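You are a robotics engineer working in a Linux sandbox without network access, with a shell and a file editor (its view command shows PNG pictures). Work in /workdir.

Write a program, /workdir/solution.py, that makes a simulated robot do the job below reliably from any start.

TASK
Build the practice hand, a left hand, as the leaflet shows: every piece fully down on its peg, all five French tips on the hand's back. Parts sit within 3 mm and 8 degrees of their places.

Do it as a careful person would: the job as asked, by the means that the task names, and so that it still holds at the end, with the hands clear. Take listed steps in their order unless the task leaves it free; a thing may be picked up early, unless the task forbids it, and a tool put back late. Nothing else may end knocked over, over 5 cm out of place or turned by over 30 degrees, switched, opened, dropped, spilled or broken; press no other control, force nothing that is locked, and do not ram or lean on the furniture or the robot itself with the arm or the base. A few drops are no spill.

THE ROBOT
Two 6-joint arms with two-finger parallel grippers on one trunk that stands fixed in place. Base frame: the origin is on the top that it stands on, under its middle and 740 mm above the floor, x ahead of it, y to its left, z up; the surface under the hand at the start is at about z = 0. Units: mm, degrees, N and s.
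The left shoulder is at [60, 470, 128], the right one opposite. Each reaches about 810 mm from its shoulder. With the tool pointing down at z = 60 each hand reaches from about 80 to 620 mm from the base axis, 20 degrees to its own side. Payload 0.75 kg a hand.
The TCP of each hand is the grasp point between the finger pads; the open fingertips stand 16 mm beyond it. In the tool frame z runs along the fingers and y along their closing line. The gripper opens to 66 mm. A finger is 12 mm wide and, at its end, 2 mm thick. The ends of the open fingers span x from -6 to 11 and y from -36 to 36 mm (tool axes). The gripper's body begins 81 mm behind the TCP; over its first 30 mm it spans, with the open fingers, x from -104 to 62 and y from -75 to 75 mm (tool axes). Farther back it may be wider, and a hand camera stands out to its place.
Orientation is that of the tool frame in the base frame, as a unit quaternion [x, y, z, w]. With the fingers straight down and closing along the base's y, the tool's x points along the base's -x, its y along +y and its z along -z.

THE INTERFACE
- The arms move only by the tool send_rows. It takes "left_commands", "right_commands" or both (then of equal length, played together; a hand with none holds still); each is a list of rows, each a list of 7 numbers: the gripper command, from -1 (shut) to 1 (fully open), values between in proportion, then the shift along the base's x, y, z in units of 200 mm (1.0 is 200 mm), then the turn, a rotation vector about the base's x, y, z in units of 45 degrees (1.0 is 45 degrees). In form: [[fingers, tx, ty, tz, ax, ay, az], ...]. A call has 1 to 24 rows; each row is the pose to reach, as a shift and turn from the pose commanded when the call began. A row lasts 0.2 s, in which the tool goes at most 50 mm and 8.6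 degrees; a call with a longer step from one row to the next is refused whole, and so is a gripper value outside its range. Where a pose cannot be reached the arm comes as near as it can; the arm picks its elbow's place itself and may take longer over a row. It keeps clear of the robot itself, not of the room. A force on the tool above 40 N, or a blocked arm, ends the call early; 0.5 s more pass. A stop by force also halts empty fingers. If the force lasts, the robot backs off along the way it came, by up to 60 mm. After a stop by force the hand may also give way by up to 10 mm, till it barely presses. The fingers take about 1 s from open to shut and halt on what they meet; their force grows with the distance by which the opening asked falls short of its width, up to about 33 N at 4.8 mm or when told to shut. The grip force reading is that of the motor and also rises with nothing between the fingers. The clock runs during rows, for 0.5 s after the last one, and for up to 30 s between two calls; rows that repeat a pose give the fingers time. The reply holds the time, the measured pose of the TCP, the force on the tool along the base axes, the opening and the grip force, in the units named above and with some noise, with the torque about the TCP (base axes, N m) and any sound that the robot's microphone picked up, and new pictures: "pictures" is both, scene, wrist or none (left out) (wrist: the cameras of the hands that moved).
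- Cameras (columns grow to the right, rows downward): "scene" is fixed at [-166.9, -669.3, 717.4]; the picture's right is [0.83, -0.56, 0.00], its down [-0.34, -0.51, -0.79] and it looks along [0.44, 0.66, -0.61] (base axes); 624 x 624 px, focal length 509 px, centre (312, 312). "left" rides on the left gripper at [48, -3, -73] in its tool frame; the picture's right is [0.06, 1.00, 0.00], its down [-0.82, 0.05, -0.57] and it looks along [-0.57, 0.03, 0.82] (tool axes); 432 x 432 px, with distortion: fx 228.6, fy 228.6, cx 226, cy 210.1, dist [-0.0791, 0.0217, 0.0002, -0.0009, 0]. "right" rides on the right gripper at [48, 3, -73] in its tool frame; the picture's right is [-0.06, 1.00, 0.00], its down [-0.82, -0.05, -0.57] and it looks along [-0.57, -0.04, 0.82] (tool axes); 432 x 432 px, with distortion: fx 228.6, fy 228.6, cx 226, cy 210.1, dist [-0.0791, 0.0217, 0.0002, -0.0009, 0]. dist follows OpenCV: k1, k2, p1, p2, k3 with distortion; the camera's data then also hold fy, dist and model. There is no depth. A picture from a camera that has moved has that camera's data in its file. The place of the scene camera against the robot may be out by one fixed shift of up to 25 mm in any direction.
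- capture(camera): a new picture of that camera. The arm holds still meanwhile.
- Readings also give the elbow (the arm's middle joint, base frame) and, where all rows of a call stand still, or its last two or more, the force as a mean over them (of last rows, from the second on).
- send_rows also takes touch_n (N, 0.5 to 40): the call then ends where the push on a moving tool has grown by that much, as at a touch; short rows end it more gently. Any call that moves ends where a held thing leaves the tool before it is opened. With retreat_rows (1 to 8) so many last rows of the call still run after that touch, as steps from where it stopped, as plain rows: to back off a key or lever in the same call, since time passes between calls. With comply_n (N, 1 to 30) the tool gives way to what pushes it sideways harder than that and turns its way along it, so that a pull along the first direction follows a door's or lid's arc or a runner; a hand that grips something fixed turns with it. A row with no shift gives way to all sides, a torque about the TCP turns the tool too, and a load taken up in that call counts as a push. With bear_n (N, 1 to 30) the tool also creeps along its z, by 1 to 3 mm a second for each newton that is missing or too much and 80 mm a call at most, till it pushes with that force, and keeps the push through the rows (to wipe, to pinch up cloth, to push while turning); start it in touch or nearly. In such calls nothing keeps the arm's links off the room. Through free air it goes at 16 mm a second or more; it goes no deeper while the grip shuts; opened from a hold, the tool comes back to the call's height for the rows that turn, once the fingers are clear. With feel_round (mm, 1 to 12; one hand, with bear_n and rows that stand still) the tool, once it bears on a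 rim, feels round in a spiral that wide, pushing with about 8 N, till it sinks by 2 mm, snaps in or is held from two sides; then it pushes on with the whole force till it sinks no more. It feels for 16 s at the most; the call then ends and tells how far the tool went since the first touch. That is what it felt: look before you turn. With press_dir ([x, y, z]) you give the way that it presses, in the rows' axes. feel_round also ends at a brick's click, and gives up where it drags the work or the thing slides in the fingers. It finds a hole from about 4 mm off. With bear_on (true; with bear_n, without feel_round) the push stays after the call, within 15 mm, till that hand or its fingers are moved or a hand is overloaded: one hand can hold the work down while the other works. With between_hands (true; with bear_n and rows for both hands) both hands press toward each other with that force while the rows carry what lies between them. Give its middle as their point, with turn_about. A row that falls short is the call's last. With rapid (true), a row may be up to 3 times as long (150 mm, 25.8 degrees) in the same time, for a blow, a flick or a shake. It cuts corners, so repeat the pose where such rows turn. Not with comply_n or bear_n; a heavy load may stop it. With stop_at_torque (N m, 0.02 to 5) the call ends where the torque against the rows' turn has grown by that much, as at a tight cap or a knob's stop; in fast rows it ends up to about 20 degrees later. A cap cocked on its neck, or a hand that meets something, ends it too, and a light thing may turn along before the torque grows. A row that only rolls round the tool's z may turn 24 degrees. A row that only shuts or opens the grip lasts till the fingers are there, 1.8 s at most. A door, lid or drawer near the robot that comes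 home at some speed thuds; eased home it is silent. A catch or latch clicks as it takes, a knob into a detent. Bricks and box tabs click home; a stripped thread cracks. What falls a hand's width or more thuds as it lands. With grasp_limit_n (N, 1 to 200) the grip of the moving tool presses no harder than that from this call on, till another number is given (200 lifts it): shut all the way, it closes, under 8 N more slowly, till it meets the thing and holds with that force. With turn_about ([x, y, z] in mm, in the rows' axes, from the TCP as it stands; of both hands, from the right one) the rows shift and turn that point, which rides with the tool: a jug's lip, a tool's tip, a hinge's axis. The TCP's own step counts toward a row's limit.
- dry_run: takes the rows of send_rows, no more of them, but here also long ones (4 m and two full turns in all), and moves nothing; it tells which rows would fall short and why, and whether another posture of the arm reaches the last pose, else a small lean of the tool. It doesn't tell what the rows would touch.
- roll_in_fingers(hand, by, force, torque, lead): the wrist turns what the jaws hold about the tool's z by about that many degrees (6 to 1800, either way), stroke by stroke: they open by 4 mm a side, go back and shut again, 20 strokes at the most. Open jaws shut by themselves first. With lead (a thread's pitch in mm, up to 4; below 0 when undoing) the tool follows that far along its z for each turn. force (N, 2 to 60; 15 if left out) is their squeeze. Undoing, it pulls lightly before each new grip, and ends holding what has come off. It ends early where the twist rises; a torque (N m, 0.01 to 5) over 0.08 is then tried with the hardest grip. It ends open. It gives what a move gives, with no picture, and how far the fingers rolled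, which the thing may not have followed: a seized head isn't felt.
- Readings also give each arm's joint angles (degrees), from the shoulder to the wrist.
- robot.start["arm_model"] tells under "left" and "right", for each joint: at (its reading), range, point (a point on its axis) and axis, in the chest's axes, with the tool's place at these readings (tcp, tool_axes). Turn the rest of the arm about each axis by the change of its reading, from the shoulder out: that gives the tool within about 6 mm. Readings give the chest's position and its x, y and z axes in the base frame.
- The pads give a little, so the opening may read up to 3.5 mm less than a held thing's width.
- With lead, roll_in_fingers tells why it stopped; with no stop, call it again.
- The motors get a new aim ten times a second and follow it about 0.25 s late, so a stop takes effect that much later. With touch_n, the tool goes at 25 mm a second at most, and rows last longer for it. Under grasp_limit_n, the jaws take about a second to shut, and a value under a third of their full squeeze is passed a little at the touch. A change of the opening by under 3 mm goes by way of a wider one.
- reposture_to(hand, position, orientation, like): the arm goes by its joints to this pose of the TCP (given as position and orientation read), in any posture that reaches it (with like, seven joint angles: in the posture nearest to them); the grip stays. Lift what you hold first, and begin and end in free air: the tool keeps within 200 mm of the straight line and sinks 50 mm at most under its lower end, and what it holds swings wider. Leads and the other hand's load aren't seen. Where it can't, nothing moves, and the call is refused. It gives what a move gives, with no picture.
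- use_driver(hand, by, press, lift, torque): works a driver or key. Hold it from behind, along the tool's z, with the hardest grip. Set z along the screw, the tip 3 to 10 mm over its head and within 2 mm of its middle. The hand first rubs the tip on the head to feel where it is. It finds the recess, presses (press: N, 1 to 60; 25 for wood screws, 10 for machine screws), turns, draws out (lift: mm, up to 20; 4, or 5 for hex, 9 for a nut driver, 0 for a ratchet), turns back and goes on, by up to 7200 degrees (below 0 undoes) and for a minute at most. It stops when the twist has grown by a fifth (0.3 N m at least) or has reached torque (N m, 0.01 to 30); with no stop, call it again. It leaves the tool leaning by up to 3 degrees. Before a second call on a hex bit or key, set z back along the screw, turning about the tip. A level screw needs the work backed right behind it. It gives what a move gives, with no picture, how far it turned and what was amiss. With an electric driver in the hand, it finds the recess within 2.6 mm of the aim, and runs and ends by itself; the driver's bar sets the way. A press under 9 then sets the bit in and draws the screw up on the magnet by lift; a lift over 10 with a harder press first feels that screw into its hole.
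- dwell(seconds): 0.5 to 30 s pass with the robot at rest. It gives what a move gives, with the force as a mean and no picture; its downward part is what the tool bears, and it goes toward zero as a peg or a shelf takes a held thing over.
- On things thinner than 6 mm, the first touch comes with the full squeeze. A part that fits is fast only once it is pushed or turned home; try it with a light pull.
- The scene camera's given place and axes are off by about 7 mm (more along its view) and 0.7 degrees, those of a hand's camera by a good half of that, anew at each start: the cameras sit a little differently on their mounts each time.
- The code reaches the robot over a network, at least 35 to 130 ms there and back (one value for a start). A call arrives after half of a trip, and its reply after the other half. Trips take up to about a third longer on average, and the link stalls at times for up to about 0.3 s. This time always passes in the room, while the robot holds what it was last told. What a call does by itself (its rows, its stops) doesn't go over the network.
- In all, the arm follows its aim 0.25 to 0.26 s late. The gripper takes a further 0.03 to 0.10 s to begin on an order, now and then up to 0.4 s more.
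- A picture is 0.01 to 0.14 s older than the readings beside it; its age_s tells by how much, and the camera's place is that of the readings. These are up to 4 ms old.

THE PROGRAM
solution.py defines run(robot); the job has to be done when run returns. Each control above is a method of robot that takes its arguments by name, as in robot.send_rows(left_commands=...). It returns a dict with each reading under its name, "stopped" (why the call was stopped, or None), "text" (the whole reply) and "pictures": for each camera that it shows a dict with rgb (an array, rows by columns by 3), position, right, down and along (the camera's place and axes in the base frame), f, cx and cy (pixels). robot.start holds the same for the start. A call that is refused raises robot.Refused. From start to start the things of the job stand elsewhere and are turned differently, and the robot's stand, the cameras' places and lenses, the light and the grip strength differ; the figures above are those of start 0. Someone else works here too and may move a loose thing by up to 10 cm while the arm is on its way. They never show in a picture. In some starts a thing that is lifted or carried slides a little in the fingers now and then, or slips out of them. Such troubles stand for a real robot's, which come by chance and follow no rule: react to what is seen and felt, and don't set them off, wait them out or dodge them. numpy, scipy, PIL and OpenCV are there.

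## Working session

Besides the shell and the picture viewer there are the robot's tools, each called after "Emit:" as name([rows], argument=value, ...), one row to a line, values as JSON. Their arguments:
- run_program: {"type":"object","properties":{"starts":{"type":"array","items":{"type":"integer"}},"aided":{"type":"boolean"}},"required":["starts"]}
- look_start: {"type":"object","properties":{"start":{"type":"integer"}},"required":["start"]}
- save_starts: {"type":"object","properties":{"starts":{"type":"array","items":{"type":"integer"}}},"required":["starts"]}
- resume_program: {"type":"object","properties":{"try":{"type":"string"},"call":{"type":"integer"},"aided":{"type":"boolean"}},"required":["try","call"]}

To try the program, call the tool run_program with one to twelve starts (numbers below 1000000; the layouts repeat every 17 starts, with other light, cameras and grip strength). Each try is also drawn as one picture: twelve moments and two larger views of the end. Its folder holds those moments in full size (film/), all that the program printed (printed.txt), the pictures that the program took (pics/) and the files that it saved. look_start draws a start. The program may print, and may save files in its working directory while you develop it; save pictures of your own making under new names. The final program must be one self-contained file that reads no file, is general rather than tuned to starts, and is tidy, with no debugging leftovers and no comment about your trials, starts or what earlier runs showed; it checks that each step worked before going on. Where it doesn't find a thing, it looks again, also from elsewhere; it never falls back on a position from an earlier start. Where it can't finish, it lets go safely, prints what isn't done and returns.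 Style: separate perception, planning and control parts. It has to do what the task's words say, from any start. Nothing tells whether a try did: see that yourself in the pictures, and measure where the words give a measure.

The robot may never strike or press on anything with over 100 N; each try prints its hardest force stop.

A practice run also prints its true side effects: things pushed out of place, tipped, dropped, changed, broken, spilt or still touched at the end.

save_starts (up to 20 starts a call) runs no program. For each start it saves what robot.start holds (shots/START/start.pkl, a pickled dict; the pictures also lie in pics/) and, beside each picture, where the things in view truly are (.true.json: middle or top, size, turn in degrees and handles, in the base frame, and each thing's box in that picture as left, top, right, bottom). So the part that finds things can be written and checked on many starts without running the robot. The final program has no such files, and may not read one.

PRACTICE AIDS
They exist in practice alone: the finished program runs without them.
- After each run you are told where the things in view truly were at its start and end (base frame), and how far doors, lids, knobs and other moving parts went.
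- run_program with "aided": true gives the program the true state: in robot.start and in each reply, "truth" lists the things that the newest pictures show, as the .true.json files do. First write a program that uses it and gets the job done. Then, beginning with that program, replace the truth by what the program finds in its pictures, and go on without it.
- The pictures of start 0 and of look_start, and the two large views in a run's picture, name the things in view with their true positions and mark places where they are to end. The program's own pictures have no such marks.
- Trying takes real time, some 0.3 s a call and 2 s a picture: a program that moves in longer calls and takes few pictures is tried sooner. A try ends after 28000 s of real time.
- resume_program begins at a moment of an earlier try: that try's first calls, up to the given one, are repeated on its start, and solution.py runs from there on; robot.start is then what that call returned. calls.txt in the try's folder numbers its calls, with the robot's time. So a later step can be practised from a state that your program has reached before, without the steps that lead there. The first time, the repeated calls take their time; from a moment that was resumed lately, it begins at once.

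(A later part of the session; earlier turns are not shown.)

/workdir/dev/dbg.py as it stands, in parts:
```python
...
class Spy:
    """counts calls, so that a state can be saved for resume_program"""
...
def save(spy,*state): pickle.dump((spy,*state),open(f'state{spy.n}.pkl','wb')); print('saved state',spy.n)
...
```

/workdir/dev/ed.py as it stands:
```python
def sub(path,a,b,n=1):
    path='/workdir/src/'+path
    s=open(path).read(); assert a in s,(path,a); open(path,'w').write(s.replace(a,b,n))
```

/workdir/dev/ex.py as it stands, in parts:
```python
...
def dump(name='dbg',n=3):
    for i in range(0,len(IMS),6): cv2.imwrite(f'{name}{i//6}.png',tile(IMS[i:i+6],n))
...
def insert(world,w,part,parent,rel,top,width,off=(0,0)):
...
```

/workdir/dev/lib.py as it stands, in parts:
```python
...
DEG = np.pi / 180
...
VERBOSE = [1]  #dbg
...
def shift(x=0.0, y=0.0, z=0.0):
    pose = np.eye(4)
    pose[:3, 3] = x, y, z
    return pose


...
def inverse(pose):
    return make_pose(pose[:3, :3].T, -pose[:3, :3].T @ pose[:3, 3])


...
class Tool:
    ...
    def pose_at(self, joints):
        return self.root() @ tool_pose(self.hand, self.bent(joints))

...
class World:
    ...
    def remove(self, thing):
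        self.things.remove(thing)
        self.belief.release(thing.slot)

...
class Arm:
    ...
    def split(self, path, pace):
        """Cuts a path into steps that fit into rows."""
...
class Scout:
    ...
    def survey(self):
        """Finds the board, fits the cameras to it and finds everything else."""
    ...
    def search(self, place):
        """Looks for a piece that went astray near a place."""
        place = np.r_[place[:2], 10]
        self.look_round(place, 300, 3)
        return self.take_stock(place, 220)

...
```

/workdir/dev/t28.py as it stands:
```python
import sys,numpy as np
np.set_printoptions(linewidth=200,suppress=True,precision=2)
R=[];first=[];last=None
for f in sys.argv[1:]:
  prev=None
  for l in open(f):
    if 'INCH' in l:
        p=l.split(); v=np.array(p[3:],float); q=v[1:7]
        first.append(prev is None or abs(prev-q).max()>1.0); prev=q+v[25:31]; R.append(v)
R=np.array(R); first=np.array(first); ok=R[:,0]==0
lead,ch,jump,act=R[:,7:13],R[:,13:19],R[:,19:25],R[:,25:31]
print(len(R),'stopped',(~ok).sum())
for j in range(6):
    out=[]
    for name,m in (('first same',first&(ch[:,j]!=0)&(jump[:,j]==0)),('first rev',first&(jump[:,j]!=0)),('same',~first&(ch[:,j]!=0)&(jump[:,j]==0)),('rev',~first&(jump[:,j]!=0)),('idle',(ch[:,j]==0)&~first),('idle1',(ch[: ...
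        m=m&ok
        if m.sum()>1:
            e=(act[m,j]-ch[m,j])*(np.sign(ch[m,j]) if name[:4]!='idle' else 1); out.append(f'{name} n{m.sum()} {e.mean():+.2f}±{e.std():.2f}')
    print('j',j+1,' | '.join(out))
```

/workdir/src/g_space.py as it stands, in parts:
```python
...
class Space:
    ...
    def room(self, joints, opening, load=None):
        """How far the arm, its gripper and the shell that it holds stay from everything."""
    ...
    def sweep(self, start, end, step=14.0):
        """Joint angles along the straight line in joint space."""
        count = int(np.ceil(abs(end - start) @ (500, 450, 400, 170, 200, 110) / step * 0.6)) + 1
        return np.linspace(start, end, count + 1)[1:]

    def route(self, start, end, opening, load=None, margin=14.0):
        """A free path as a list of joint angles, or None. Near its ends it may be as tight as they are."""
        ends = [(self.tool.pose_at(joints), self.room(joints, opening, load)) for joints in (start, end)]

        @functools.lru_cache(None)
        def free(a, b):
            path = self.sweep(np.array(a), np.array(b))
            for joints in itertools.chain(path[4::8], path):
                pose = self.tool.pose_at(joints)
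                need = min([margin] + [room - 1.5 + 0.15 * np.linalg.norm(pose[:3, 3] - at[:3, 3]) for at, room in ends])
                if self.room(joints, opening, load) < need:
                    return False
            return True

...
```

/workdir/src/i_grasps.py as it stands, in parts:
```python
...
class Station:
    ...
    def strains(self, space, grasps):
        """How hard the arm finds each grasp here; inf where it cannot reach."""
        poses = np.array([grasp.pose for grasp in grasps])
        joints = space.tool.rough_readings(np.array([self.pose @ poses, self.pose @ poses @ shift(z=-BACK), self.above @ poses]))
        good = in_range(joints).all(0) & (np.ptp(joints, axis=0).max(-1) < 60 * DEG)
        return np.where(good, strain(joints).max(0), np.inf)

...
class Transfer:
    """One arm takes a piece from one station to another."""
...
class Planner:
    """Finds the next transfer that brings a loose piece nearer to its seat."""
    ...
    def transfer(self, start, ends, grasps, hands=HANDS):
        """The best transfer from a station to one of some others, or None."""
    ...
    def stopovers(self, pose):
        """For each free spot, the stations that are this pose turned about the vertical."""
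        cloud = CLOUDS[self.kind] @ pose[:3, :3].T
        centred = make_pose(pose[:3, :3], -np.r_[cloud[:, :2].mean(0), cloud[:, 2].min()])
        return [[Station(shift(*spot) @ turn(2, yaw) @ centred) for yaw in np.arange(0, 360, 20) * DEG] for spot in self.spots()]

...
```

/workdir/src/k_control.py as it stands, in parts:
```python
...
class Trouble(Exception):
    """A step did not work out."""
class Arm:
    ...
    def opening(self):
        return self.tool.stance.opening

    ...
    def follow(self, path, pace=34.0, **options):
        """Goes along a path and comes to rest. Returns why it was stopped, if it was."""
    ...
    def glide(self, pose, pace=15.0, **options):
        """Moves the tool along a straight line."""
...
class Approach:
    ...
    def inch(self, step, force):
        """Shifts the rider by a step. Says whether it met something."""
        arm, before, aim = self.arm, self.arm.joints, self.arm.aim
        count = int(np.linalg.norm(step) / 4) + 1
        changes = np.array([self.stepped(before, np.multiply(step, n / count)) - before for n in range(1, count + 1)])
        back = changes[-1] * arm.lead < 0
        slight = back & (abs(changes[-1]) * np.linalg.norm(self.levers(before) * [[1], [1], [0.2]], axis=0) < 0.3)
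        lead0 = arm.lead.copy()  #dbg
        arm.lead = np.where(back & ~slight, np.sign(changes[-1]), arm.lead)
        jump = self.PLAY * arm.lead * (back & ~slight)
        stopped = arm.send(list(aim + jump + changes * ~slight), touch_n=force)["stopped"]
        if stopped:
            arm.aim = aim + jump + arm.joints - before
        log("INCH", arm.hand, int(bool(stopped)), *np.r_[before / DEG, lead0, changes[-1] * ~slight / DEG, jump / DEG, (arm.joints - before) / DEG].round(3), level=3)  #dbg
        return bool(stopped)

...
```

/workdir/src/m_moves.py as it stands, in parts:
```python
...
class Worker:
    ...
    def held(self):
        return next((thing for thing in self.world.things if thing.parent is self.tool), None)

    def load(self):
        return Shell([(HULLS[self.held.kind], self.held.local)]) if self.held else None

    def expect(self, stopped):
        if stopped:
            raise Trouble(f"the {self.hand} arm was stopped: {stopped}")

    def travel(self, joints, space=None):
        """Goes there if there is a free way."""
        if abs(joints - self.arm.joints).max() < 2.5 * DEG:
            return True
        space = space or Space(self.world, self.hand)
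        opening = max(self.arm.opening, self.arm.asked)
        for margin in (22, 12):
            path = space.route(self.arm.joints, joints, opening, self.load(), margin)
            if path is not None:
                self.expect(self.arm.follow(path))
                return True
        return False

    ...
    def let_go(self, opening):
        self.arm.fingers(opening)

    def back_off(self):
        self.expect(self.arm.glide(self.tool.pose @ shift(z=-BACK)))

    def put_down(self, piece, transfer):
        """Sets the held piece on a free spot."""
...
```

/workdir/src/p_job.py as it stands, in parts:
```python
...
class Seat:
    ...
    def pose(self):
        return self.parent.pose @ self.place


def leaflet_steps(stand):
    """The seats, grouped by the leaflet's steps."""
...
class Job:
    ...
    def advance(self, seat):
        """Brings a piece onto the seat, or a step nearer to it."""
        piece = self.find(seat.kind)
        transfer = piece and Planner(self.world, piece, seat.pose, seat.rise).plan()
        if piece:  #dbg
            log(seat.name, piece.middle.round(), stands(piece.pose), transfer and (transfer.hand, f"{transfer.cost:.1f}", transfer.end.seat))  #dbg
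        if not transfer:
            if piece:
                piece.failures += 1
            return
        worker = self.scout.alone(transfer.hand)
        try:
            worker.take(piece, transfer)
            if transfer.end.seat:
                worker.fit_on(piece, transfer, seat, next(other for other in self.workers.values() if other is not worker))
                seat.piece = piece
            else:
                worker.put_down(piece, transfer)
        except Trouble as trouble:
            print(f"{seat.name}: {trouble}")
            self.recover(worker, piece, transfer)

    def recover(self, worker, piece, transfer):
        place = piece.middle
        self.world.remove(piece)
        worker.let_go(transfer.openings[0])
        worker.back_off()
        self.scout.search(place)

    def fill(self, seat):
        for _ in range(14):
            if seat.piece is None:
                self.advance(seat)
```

```bash
cd /workdir/dev; python - <<'E'
from ed import sub
sub('g_space.py','''    def route(self, start, end, opening, load=None, margin=14.0):
''','''    def paced(self, start, path, opening, load):
        """Cuts a path into steps, which are the shorter the tighter the way is."""
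        steps = []
        for a, b in zip([start] + path, path):
            fine = np.vstack([a, self.sweep(a, b, 7)])
            rooms = np.array([self.room(joints, opening, load) for joints in fine])
            tips = np.array([self.tool.pose_at(joints)[:3, 3] for joints in fine])
            lengths = np.maximum(np.linalg.norm(np.diff(tips, axis=0), axis=1), 110 * abs(np.diff(fine, axis=0)).max(1))
            rows = np.r_[0, np.cumsum(lengths / np.clip(1.2 * np.minimum(rooms[1:], rooms[:-1]), 7, 34) + 1e-9)]
            shares = np.interp(np.linspace(0, rows[-1], int(rows[-1]) + 2)[1:], rows, np.linspace(0, 1, len(fine)))
            steps += [a + share * (b - a) for share in shares] + [b] * int(rooms[-1] < 30)
        return steps

    def route(self, start, end, opening, load, margin, widening):
''')
sub('g_space.py',"room - 1.5 + 0.15 * np.linalg.norm","room - 1.5 + widening * np.linalg.norm")
sub('m_moves.py','''        for margin in (22, 12):
            path = space.route(self.arm.joints, joints, opening, self.load(), margin)
            if path is not None:
                self.expect(self.arm.follow(path))
''','''        for margin, widening in ((22, 0.15), (14, 0.07), (10, 0.02)):
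            path = space.route(self.arm.joints, joints, opening, self.load(), margin, widening)
            if path is not None:
                self.expect(self.arm.follow(space.paced(self.arm.joints, path, opening, self.load())))
''')
sub('k_control.py','''        back = changes[-1] * arm.lead < 0
''','''        if abs(np.diff(changes, axis=0, prepend=0)).max() > 4 * DEG or not 10 * DEG < (before + changes[-1])[4] < 125 * DEG:
            raise Trouble("the arm is too cramped for fine work")
        back = changes[-1] * arm.lead < 0
''')
s=open('../src/i_grasps.py').read().rstrip('\n')+'''

    def refuge(self, hand, grasp):
        """A transfer that stands the piece, which this hand holds, on a free spot; or None."""
        space = self.spaces[hand]
        options = [(station.strains(space, [grasp])[0], station) for stations in self.stopovers(np.eye(4)) for station in stations]
        for cost, station in sorted(options, key=lambda option: option[0]):
            leaving = np.isfinite(cost) and station.opening(space, grasp)
            if leaving:
                return Transfer(hand, grasp, self.start, station, (leaving[0], leaving[0]), cost)
        return None


'''
open('../src/i_grasps.py','w').write(s)
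s=open('../src/p_job.py').read()
s=s[:s.index('        except Trouble as trouble:')]+'''        except Trouble as trouble:
            print(f"{seat.name}: {trouble}")
            piece.failures += 1
            self.recover(worker, piece, transfer, seat, isinstance(trouble, Lost))

    def recover(self, worker, piece, transfer, seat, lost):
        """Frees the hand after a step that failed, and finds the piece again."""
        if worker.held and worker.arm.opening > 3:
            worker.lift(seat.rise if seat.parent and np.linalg.norm(piece.pose[:3, 3] - seat.pose[:3, 3]) < seat.rise else 0)
            refuge = Planner(self.world, piece, seat.pose, seat.rise).refuge(worker.hand, transfer.grasp)
            if refuge:
                return worker.put_down(piece, refuge)
        if lost or worker.held:
            place = piece.middle
            self.world.remove(piece)
            worker.let_go(transfer.openings[0])
            worker.back_off()
            self.scout.search(place)

    def fill(self, seat):
        for _ in range(14):
            if seat.piece is None:
                self.advance(seat)
        if seat.piece is None:
            raise Trouble(f"the {seat.name} could not be put on")
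'''
open('../src/p_job.py','w').write(s)
sub('m_moves.py','''    def back_off(self):''','''    def lift(self, height):
        """Raises the held piece along its own axis."""
        if height:
            self.arm.glide(self.held.pose @ shift(z=height) @ inverse(self.held.local), pace=6)

    def back_off(self):''')
E
./mk.sh; cat > ../solution.py <<'E'
import sys; sys.path.insert(0,'/workdir/dev')
from dbg import *
lib.VERBOSE[0]=0
def run(robot):
    spy=Spy(robot); job=Job(spy); job.scout.survey(); job.steps=leaflet_steps(job.world.stand); save(spy,job); T=[]
    try:
        for seat in sum(job.steps,[])[:9]:
            job.fill(seat); T.append(round(spy.clock)); pickle.dump((spy,job),open(f'seat{len(T)}.pkl','wb'))
    except Exception: print(traceback.format_exc()[-500:])
    print(T,round(time.process_time()))
E
```

```text
(no output)
```

Emit:
run_program(starts=[4,6,15], aided=true)

```text
start 4: the program ran to its end; ended at 1151 s after 717 calls; force stops 0; side effects: none; picture: runs/021_start4/film.png
truly, at the start (base frame, mm): wrist piece middle [262.0, -62.0, 37.0], turned 35.0 degrees; gold cuff middle [163.0, -215.0, 12.0], turned -173.0 degrees; palm piece middle [326.0, -195.0, 56.0], turned 98.0 degrees; long finger joint middle [209.0, 355.0, 24.0], turned -85.0 degrees; short finger joint middle [208.0, 285.0, 22.0], turned -110.0 degrees; fingertip middle [382.0, 104.0, 22.0], turned 49.0 degrees; long finger joint middle [465.0, -119.0, 30.0], turned 41.0 degrees; short finger joint middle [403.0, 270.0, 22.0], turned 172.0 degrees; fingertip middle [279.0, 304.0, 22.0], turned 151.0 degrees; long finger joint middle [189.0, -81.0, 30.0], turned 30.0 degrees; short finger joint middle [204.0, 63.0, 22.0], turned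 161.0 degrees; fingertip middle [276.0, -144.0, 22.0], turned 27.0 degrees; long finger joint middle [365.0, 277.0, 30.0], turned 0.0 degrees; short finger joint middle [400.0, 381.0, 16.0], turned 160.0 degrees; fingertip middle [452.0, 215.0, 22.0], turned -68.0 degrees; thumb joint middle [280.0, 57.0, 26.0], turned 74.0 degrees
truly, at the end (base frame, mm): wrist piece middle [375.0, -10.0, 55.0], turned 91.0 degrees; gold cuff middle [375.0, -11.0, 30.0], turned -90.0 degrees; palm piece middle [375.0, -20.0, 118.0], turned -89.0 degrees; long finger joint middle [375.0, -21.0, 180.0], turned 90.0 degrees; short finger joint middle [374.0, 34.0, 193.0], turned 92.0 degrees; fingertip middle [382.0, 104.0, 22.0], turned 49.0 degrees; long finger joint middle [374.0, 28.0, 165.0], turned 92.0 degrees; short finger joint middle [403.0, 270.0, 22.0], turned 172.0 degrees; fingertip middle [279.0, 304.0, 22.0], turned 151.0 degrees; long finger joint middle [375.0, 3.0, 175.0], turned 91.0 degrees; short finger joint middle [204.0, 63.0, 22.0], turned 161.0 degrees; fingertip middle [276.0, -144.0, 22.0], turned 27.0 degrees; long finger joint middle [376.0, -46.0, 174.0], turned 91.0 degrees; short finger joint middle [400.0, 381.0, 16.0], turned 160.0 degrees; fingertip middle [452.0, 215.0, 22.0], turned -68.0 degrees; thumb joint middle [377.0, -73.0, 130.0], turned -89.0 degrees
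saved state 49
middle finger's long joint: the long joint does not go on
[198, 278, 364, 451, 530, 654, 920, 996, 1151] 95

start 6: the program ran to its end; ended at 262 s after 139 calls; force stops 0; side effects: none; picture: runs/021_start6/film.png
truly, at the start (base frame, mm): wrist piece middle [285.0, -145.0, 37.0], turned -90.0 degrees; gold cuff middle [236.0, -240.0, 12.0], turned 89.0 degrees; palm piece middle [366.0, -270.0, 56.0], turned -66.0 degrees; long finger joint middle [243.0, 154.0, 30.0], turned -71.0 degrees; short finger joint middle [208.0, 57.0, 22.0], turned 110.0 degrees; fingertip middle [317.0, 214.0, 22.0], turned 162.0 degrees; long finger joint middle [410.0, 299.0, 30.0], turned -154.0 degrees; short finger joint middle [410.0, 121.0, 22.0], turned -159.0 degrees; fingertip middle [323.0, 352.0, 16.0], turned -59.0 degrees; long finger joint middle [416.0, 50.0, 30.0], turned -96.0 degrees; short finger joint middle [221.0, -88.0, 22.0], turned 124.0 degrees; fingertip middle [377.0, 171.0, 22.0], turned -4.0 degrees; long finger joint middle [218.0, 356.0, 24.0], turned 94.0 degrees; short finger joint middle [201.0, -4.0, 22.0], turned 12.0 degrees; fingertip middle [136.0, -35.0, 22.0], turned 103.0 degrees; thumb joint middle [402.0, -150.0, 26.0], turned -30.0 degrees
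truly, at the end (base frame, mm): wrist piece middle [325.0, -10.0, 55.0], turned -90.0 degrees; gold cuff middle [325.0, -10.0, 30.0], turned 90.0 degrees; palm piece middle [366.0, -270.0, 56.0], turned -66.0 degrees; long finger joint middle [243.0, 154.0, 30.0], turned -71.0 degrees; short finger joint middle [208.0, 57.0, 22.0], turned 110.0 degrees; fingertip middle [317.0, 214.0, 22.0], turned 162.0 degrees; long finger joint middle [410.0, 299.0, 30.0], turned -154.0 degrees; short finger joint middle [410.0, 121.0, 22.0], turned -159.0 degrees; fingertip middle [323.0, 352.0, 16.0], turned -59.0 degrees; long finger joint middle [416.0, 50.0, 30.0], turned -96.0 degrees; short finger joint middle [221.0, -88.0, 22.0], turned 124.0 degrees; fingertip middle [377.0, 171.0, 22.0], turned -4.0 degrees; long finger joint middle [218.0, 356.0, 24.0], turned 94.0 degrees; short finger joint middle [201.0, -4.0, 22.0], turned 12.0 degrees; fingertip middle [136.0, -35.0, 22.0], turned 103.0 degrees; thumb joint middle [402.0, -150.0, 26.0], turned -30.0 degrees
saved state 50
               ~~~~~~~~~~~~~^^^^^^^
  File "/workdir/dev/lib.py", line 1930, in inspect
    self.look_round(place, 180, 2, [piece])
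    ~~~~~~~~~~~~~~~^^^^^^^^^^^^^^^^^^^^^^^^
  File "/workdir/dev/lib.py", line 1909, in look_round
    worker = self.alone(hand)
  File "/workdir/dev/lib.py", line 1870, in alone
    worker.park()
    ~~~~~~~~~~~^^
  File "/workdir/dev/lib.py", line 1730, in park
    raise Trouble(f"the {self.hand} arm finds no way home")
lib.Trouble: the left arm finds no way home

[184, 262] 35

start 15: the program ran to its end; ended at 884 s after 537 calls; force stops 0; side effects: none; picture: runs/021_start15/film.png
truly, at the start (base frame, mm): wrist piece middle [158.0, -7.0, 37.0], turned 176.0 degrees; gold cuff middle [208.0, -130.0, 12.0], turned -100.0 degrees; palm piece middle [320.0, -165.0, 56.0], turned -90.0 degrees; long finger joint middle [313.0, 180.0, 30.0], turned -89.0 degrees; short finger joint middle [350.0, 337.0, 22.0], turned -45.0 degrees; fingertip middle [334.0, 454.0, 16.0], turned 82.0 degrees; long finger joint middle [354.0, 281.0, 30.0], turned -117.0 degrees; short finger joint middle [138.0, 111.0, 22.0], turned 56.0 degrees; fingertip middle [110.0, 227.0, 22.0], turned -80.0 degrees; long finger joint middle [91.0, 343.0, 30.0], turned 83.0 degrees; short finger joint middle [288.0, 422.0, 16.0], turned -156.0 degrees; fingertip middle [98.0, -122.0, 22.0], turned -119.0 degrees; long finger joint middle [189.0, 250.0, 30.0], turned 63.0 degrees; short finger joint middle [212.0, -60.0, 22.0], turned 142.0 degrees; fingertip middle [387.0, 416.0, 16.0], turned 15.0 degrees; thumb joint middle [85.0, -264.0, 26.0], turned 84.0 degrees
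truly, at the end (base frame, mm): wrist piece middle [275.0, 40.0, 55.0], turned 90.0 degrees; gold cuff middle [275.0, 38.0, 30.0], turned -90.0 degrees; palm piece middle [275.0, 30.0, 118.0], turned -89.0 degrees; long finger joint middle [275.0, 54.0, 175.0], turned -89.0 degrees; short finger joint middle [350.0, 337.0, 22.0], turned -45.0 degrees; fingertip middle [334.0, 454.0, 16.0], turned 82.0 degrees; long finger joint middle [275.0, 29.0, 180.0], turned -89.0 degrees; short finger joint middle [138.0, 111.0, 22.0], turned 56.0 degrees; fingertip middle [110.0, 227.0, 22.0], turned -80.0 degrees; long finger joint middle [276.0, 4.0, 174.0], turned -89.0 degrees; short finger joint middle [288.0, 422.0, 16.0], turned -156.0 degrees; fingertip middle [98.0, -122.0, 22.0], turned -119.0 degrees; long finger joint middle [274.0, 79.0, 165.0], turned 93.0 degrees; short finger joint middle [274.0, 84.0, 193.0], turned 96.0 degrees; fingertip middle [387.0, 416.0, 16.0], turned 15.0 degrees; thumb joint middle [276.0, -23.0, 130.0], turned 91.0 degrees
saved state 49
[224, 304, 381, 456, 525, 594, 682, 791, 884] 90
```

```bash
cd /workdir/dev; python t28.py ../runs/021_start*/full.txt; cat > summ.py <<'E'
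import sys,re
for f in sys.argv[1:]:
    out=[]; cur=None
    for l in open(f'/workdir/runs/{f}/full.txt'):
        n,l=l.split(' ',1); w=l.split()
        if not l.startswith(' ') and w[0]!='INCH': cur=[n+' '+re.sub(r"[\[\]'(),]|finger's ",'',' '.join(w)).replace('. ',' ')]; out.append(cur)
        elif cur and w[0]=='gate': cur.append('g(%s)'%','.join(w[1:4]+w[6:7]))
        elif cur and w[0]=='felt': cur.append('f(%s)'%','.join(w[1:4]))
        elif cur and w[0]=='left': cur.append('L(%s)'%','.join(w[3:4]+w[6:7]))
        elif cur and w[0]=='down': cur.append('D(%s)'%','.join(w[1:6]))
        elif cur and w[0] in('no','gone:'): cur.append(' '.join(w))
    print(f); [print(' ',*c) for c in out]
E
python summ.py 021_start4 021_start15
```

```text
541 stopped 58
j 1 first same n19 -0.04±0.12 | first rev n21 -0.07±0.17 | same n300 -0.01±0.09 | rev n69 -0.02±0.08 | idle n73 -0.00±0.04
j 2 same n17 -0.08±0.25 | idle n425 +0.00±0.07 | idle1 n39 +0.06±0.17
j 3 first same n31 -0.23±0.33 | first rev n10 -0.47±0.43 | same n350 -0.01±0.28 | rev n45 -0.03±0.43 | idle n47 +0.05±0.12
j 4 idle n442 -0.01±0.18 | idle1 n41 +0.11±0.51
j 5 first same n33 -0.22±0.32 | first rev n6 +0.19±0.26 | same n315 +0.01±0.29 | rev n85 +0.19±0.33 | idle n42 +0.03±0.20 | idle1 n2 -0.22±0.14
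j 6 idle n442 +0.01±0.17 | idle1 n41 -0.15±0.60
021_start4
  [1] wrist piece 259 -62 30 True right 0.4 True g(-0.2,-0.2,20.5,1.0) f(-0.5,0.4,13.9) g(-0.3,0.1,19.2,1.1) f(-0.3,0.4,-0.3) L(-0.1,0.3)
  [15] cuff  160 -216 11 True right 1.3 True g(-0.2,0.3,2.8,0.1) f(-0.7,0.8,0.5) L(0.0,-0.3)
  [26] palm  323 -197 51 True right 1.1 True g(-0.1,-0.4,18.7,0.8) f(0.1,0.6,-0.2) L(0.1,0.3)
  [37] thumb joint 277 57 23 True right 0.7 True g(0.4,0.5,14.0,0.5) f(0.3,1.3,-0.0) L(0.2,0.2)
  [48] little long joint  462 -119 26 True right 4.3 True g(-0.2,0.1,12.8,-0.4) f(0.4,0.5,0.3) L(0.2,0.2)
  [59] ring long joint 186 -81 26 True left 1.1 True g(-0.6,1.5,12.1,-0.5) f(-0.5,1.5,10.2) g(-1.5,-0.5,11.6,-0.5) f(-1.3,0.4,-0.1) L(-0.1,0.1)
  [73] middle long joint 362 278 27 True left 1.7 True g(0.2,0.4,12.2,1.9) f(-0.4,-0.9,10.6) g(-0.1,0.5,12.3,3.0) f(-0.0,0.0,9.4) g(0.4,-0.2,12.2,3.3) f(0.9,-0.1,11.1) g(0.0,0.5,13.2,4.7) f(0.8,0.3,4.7) g(-0.0,0.1,14.0,4.5) f(-0.1,-1.1,4.7) g(0.2,0.1,12.7,4.5) f(-1.9,-0.3,11.1) D(0.1,-1.2,-0.0,0.0,0.1)
  [99] middle long joint 205 356 21 True left 1.6 True g(0.3,-0.1,13.9,-1.4) f(0.6,0.7,-0.0) L(-0.2,-1.1)
  [110] index long joint 183 -80 26 True right 0.8 True g(-1.3,1.7,12.8,0.6) f(-1.5,2.1,-0.5) L(-0.3,-0.2)
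  [121] little short joint 205 285 19 True left 0.9 True g(0.3,0.2,12.0,-0.0) f(2.2,1.1,11.1) g(0.5,0.2,13.2,-0.6) f(0.1,-0.0,12.7) g(-0.9,-2.1,12.7,-1.7) f(1.1,0.1,10.9) g(0.3,0.3,13.4,-1.6) f(-1.8,-0.1,1.2) L(0.0,-0.6)
021_start15
  [1] wrist piece 156 -9 30 True left 0.6 True g(-0.8,0.2,20.8,-0.3) f(-0.8,0.2,8.4) g(-0.2,-0.1,19.9,-0.2) f(-0.8,-0.4,16.8) g(-0.1,-0.3,20.5,-0.6) f(0.7,-0.3,16.1) g(-0.4,0.1,20.9,-0.4) f(0.6,-0.2,13.1) g(-0.2,0.3,19.9,-0.6) f(-0.8,-1.5,1.4) L(-0.2,0.4)
  [24] cuff  206 -132 11 True right 0.9 True g(-0.1,0.3,2.9,0.5) f(0.5,-0.7,0.1) L(0.0,-0.3)
  [35] palm  318 -166 51 True right 0.6 True g(-0.1,0.4,18.7,0.2) f(-0.0,0.2,0.1) L(-0.1,-0.0)
  [46] thumb joint  83 -266 23 True right 0.5 True g(-0.4,-0.0,13.2,0.3) f(-0.7,-0.6,-0.1) L(0.1,1.0)
  [57] little long joint 187 249 26 True left 0.6 True g(0.3,-0.3,13.2,0.6) f(1.4,0.6,0.1) L(-0.0,-1.0)
  [68] ring long joint 312 179 26 True left 0.5 True g(0.2,0.4,13.7,0.4) f(0.1,0.3,1.8) L(-0.3,-0.3)
  [79] middle long joint 353 280 27 True left 0.6 True g(0.0,-0.4,12.3,-0.9) f(-1.4,-0.9,-0.3) L(-0.5,-1.5)
  [90] index long joint  89 342 26 True left 1.8 True g(0.0,-0.2,12.6,-0.7) f(2.3,0.3,10.1) g(0.2,0.1,13.0,-1.1) f(2.0,0.5,0.1) L(-0.0,-0.3)
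  [104] little short joint 210 -62 19 True left 1.6 True g(-0.2,0.3,13.8,-1.1) f(-0.6,-0.2,-0.3) L(0.1,0.3)
```

```bash
cd /workdir; wc -l src/*.py dev/*.py; cat solution.py; cat dev/mk.sh; cat dev/ed.py
```

```text
   143 src/a_geometry.py
   168 src/b_models.py
   181 src/c_tracing.py
   186 src/d_belief.py
   107 src/e_world.py
   302 src/f_finding.py
   173 src/g_space.py
    47 src/h_looks.py
   188 src/i_grasps.py
   185 src/k_control.py
   174 src/m_moves.py
    99 src/n_scout.py
    99 src/p_job.py
    86 dev/ba.py
    34 dev/bot.py
    28 dev/clear.py
    46 dev/coarse.py
    56 dev/dbg.py
     3 dev/ed.py
   159 dev/edges.py
    73 dev/ex.py
    21 dev/kerr.py
    19 dev/kerr2.py
    21 dev/kerr3.py
    31 dev/kin.py
  2052 dev/lib.py
    57 dev/shapes.py
    12 dev/summ.py
    17 dev/t1.py
    11 dev/t10.py
    11 dev/t11.py
    10 dev/t12.py
    11 dev/t13.py
     9 dev/t14.py
     7 dev/t15.py
     7 dev/t16.py
     3 dev/t17.py
    35 dev/t18.py
    12 dev/t19.py
    16 dev/t2.py
    23 dev/t20.py
     8 dev/t21.py
    13 dev/t22.py
    22 dev/t23.py
    16 dev/t24.py
    18 dev/t25.py
    13 dev/t26.py
    12 dev/t27.py
    19 dev/t28.py
     7 dev/t3.py
    12 dev/t4.py
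    26 dev/t5.py
    15 dev/t6.py
    29 dev/t7.py
    22 dev/t8.py
     5 dev/t9.py
    21 dev/vis.py
  5180 total
import sys; sys.path.insert(0,'/workdir/dev')
from dbg import *
lib.VERBOSE[0]=0
def run(robot):
    spy=Spy(robot); job=Job(spy); job.scout.survey(); job.steps=leaflet_steps(job.world.stand); save(spy,job); T=[]
    try:
        for seat in sum(job.steps,[])[:9]:
            job.fill(seat); T.append(round(spy.clock)); pickle.dump((spy,job),open(f'seat{len(T)}.pkl','wb'))
    except Exception: print(traceback.format_exc()[-500:])
    print(T,round(time.process_time()))
#!/bin/bash
# concatenates the source parts
cd /workdir; cat src/[a-y]_*.py > dev/lib.py
def sub(path,a,b,n=1):
    path='/workdir/src/'+path
    s=open(path).read(); assert a in s,(path,a); open(path,'w').write(s.replace(a,b,n))
```

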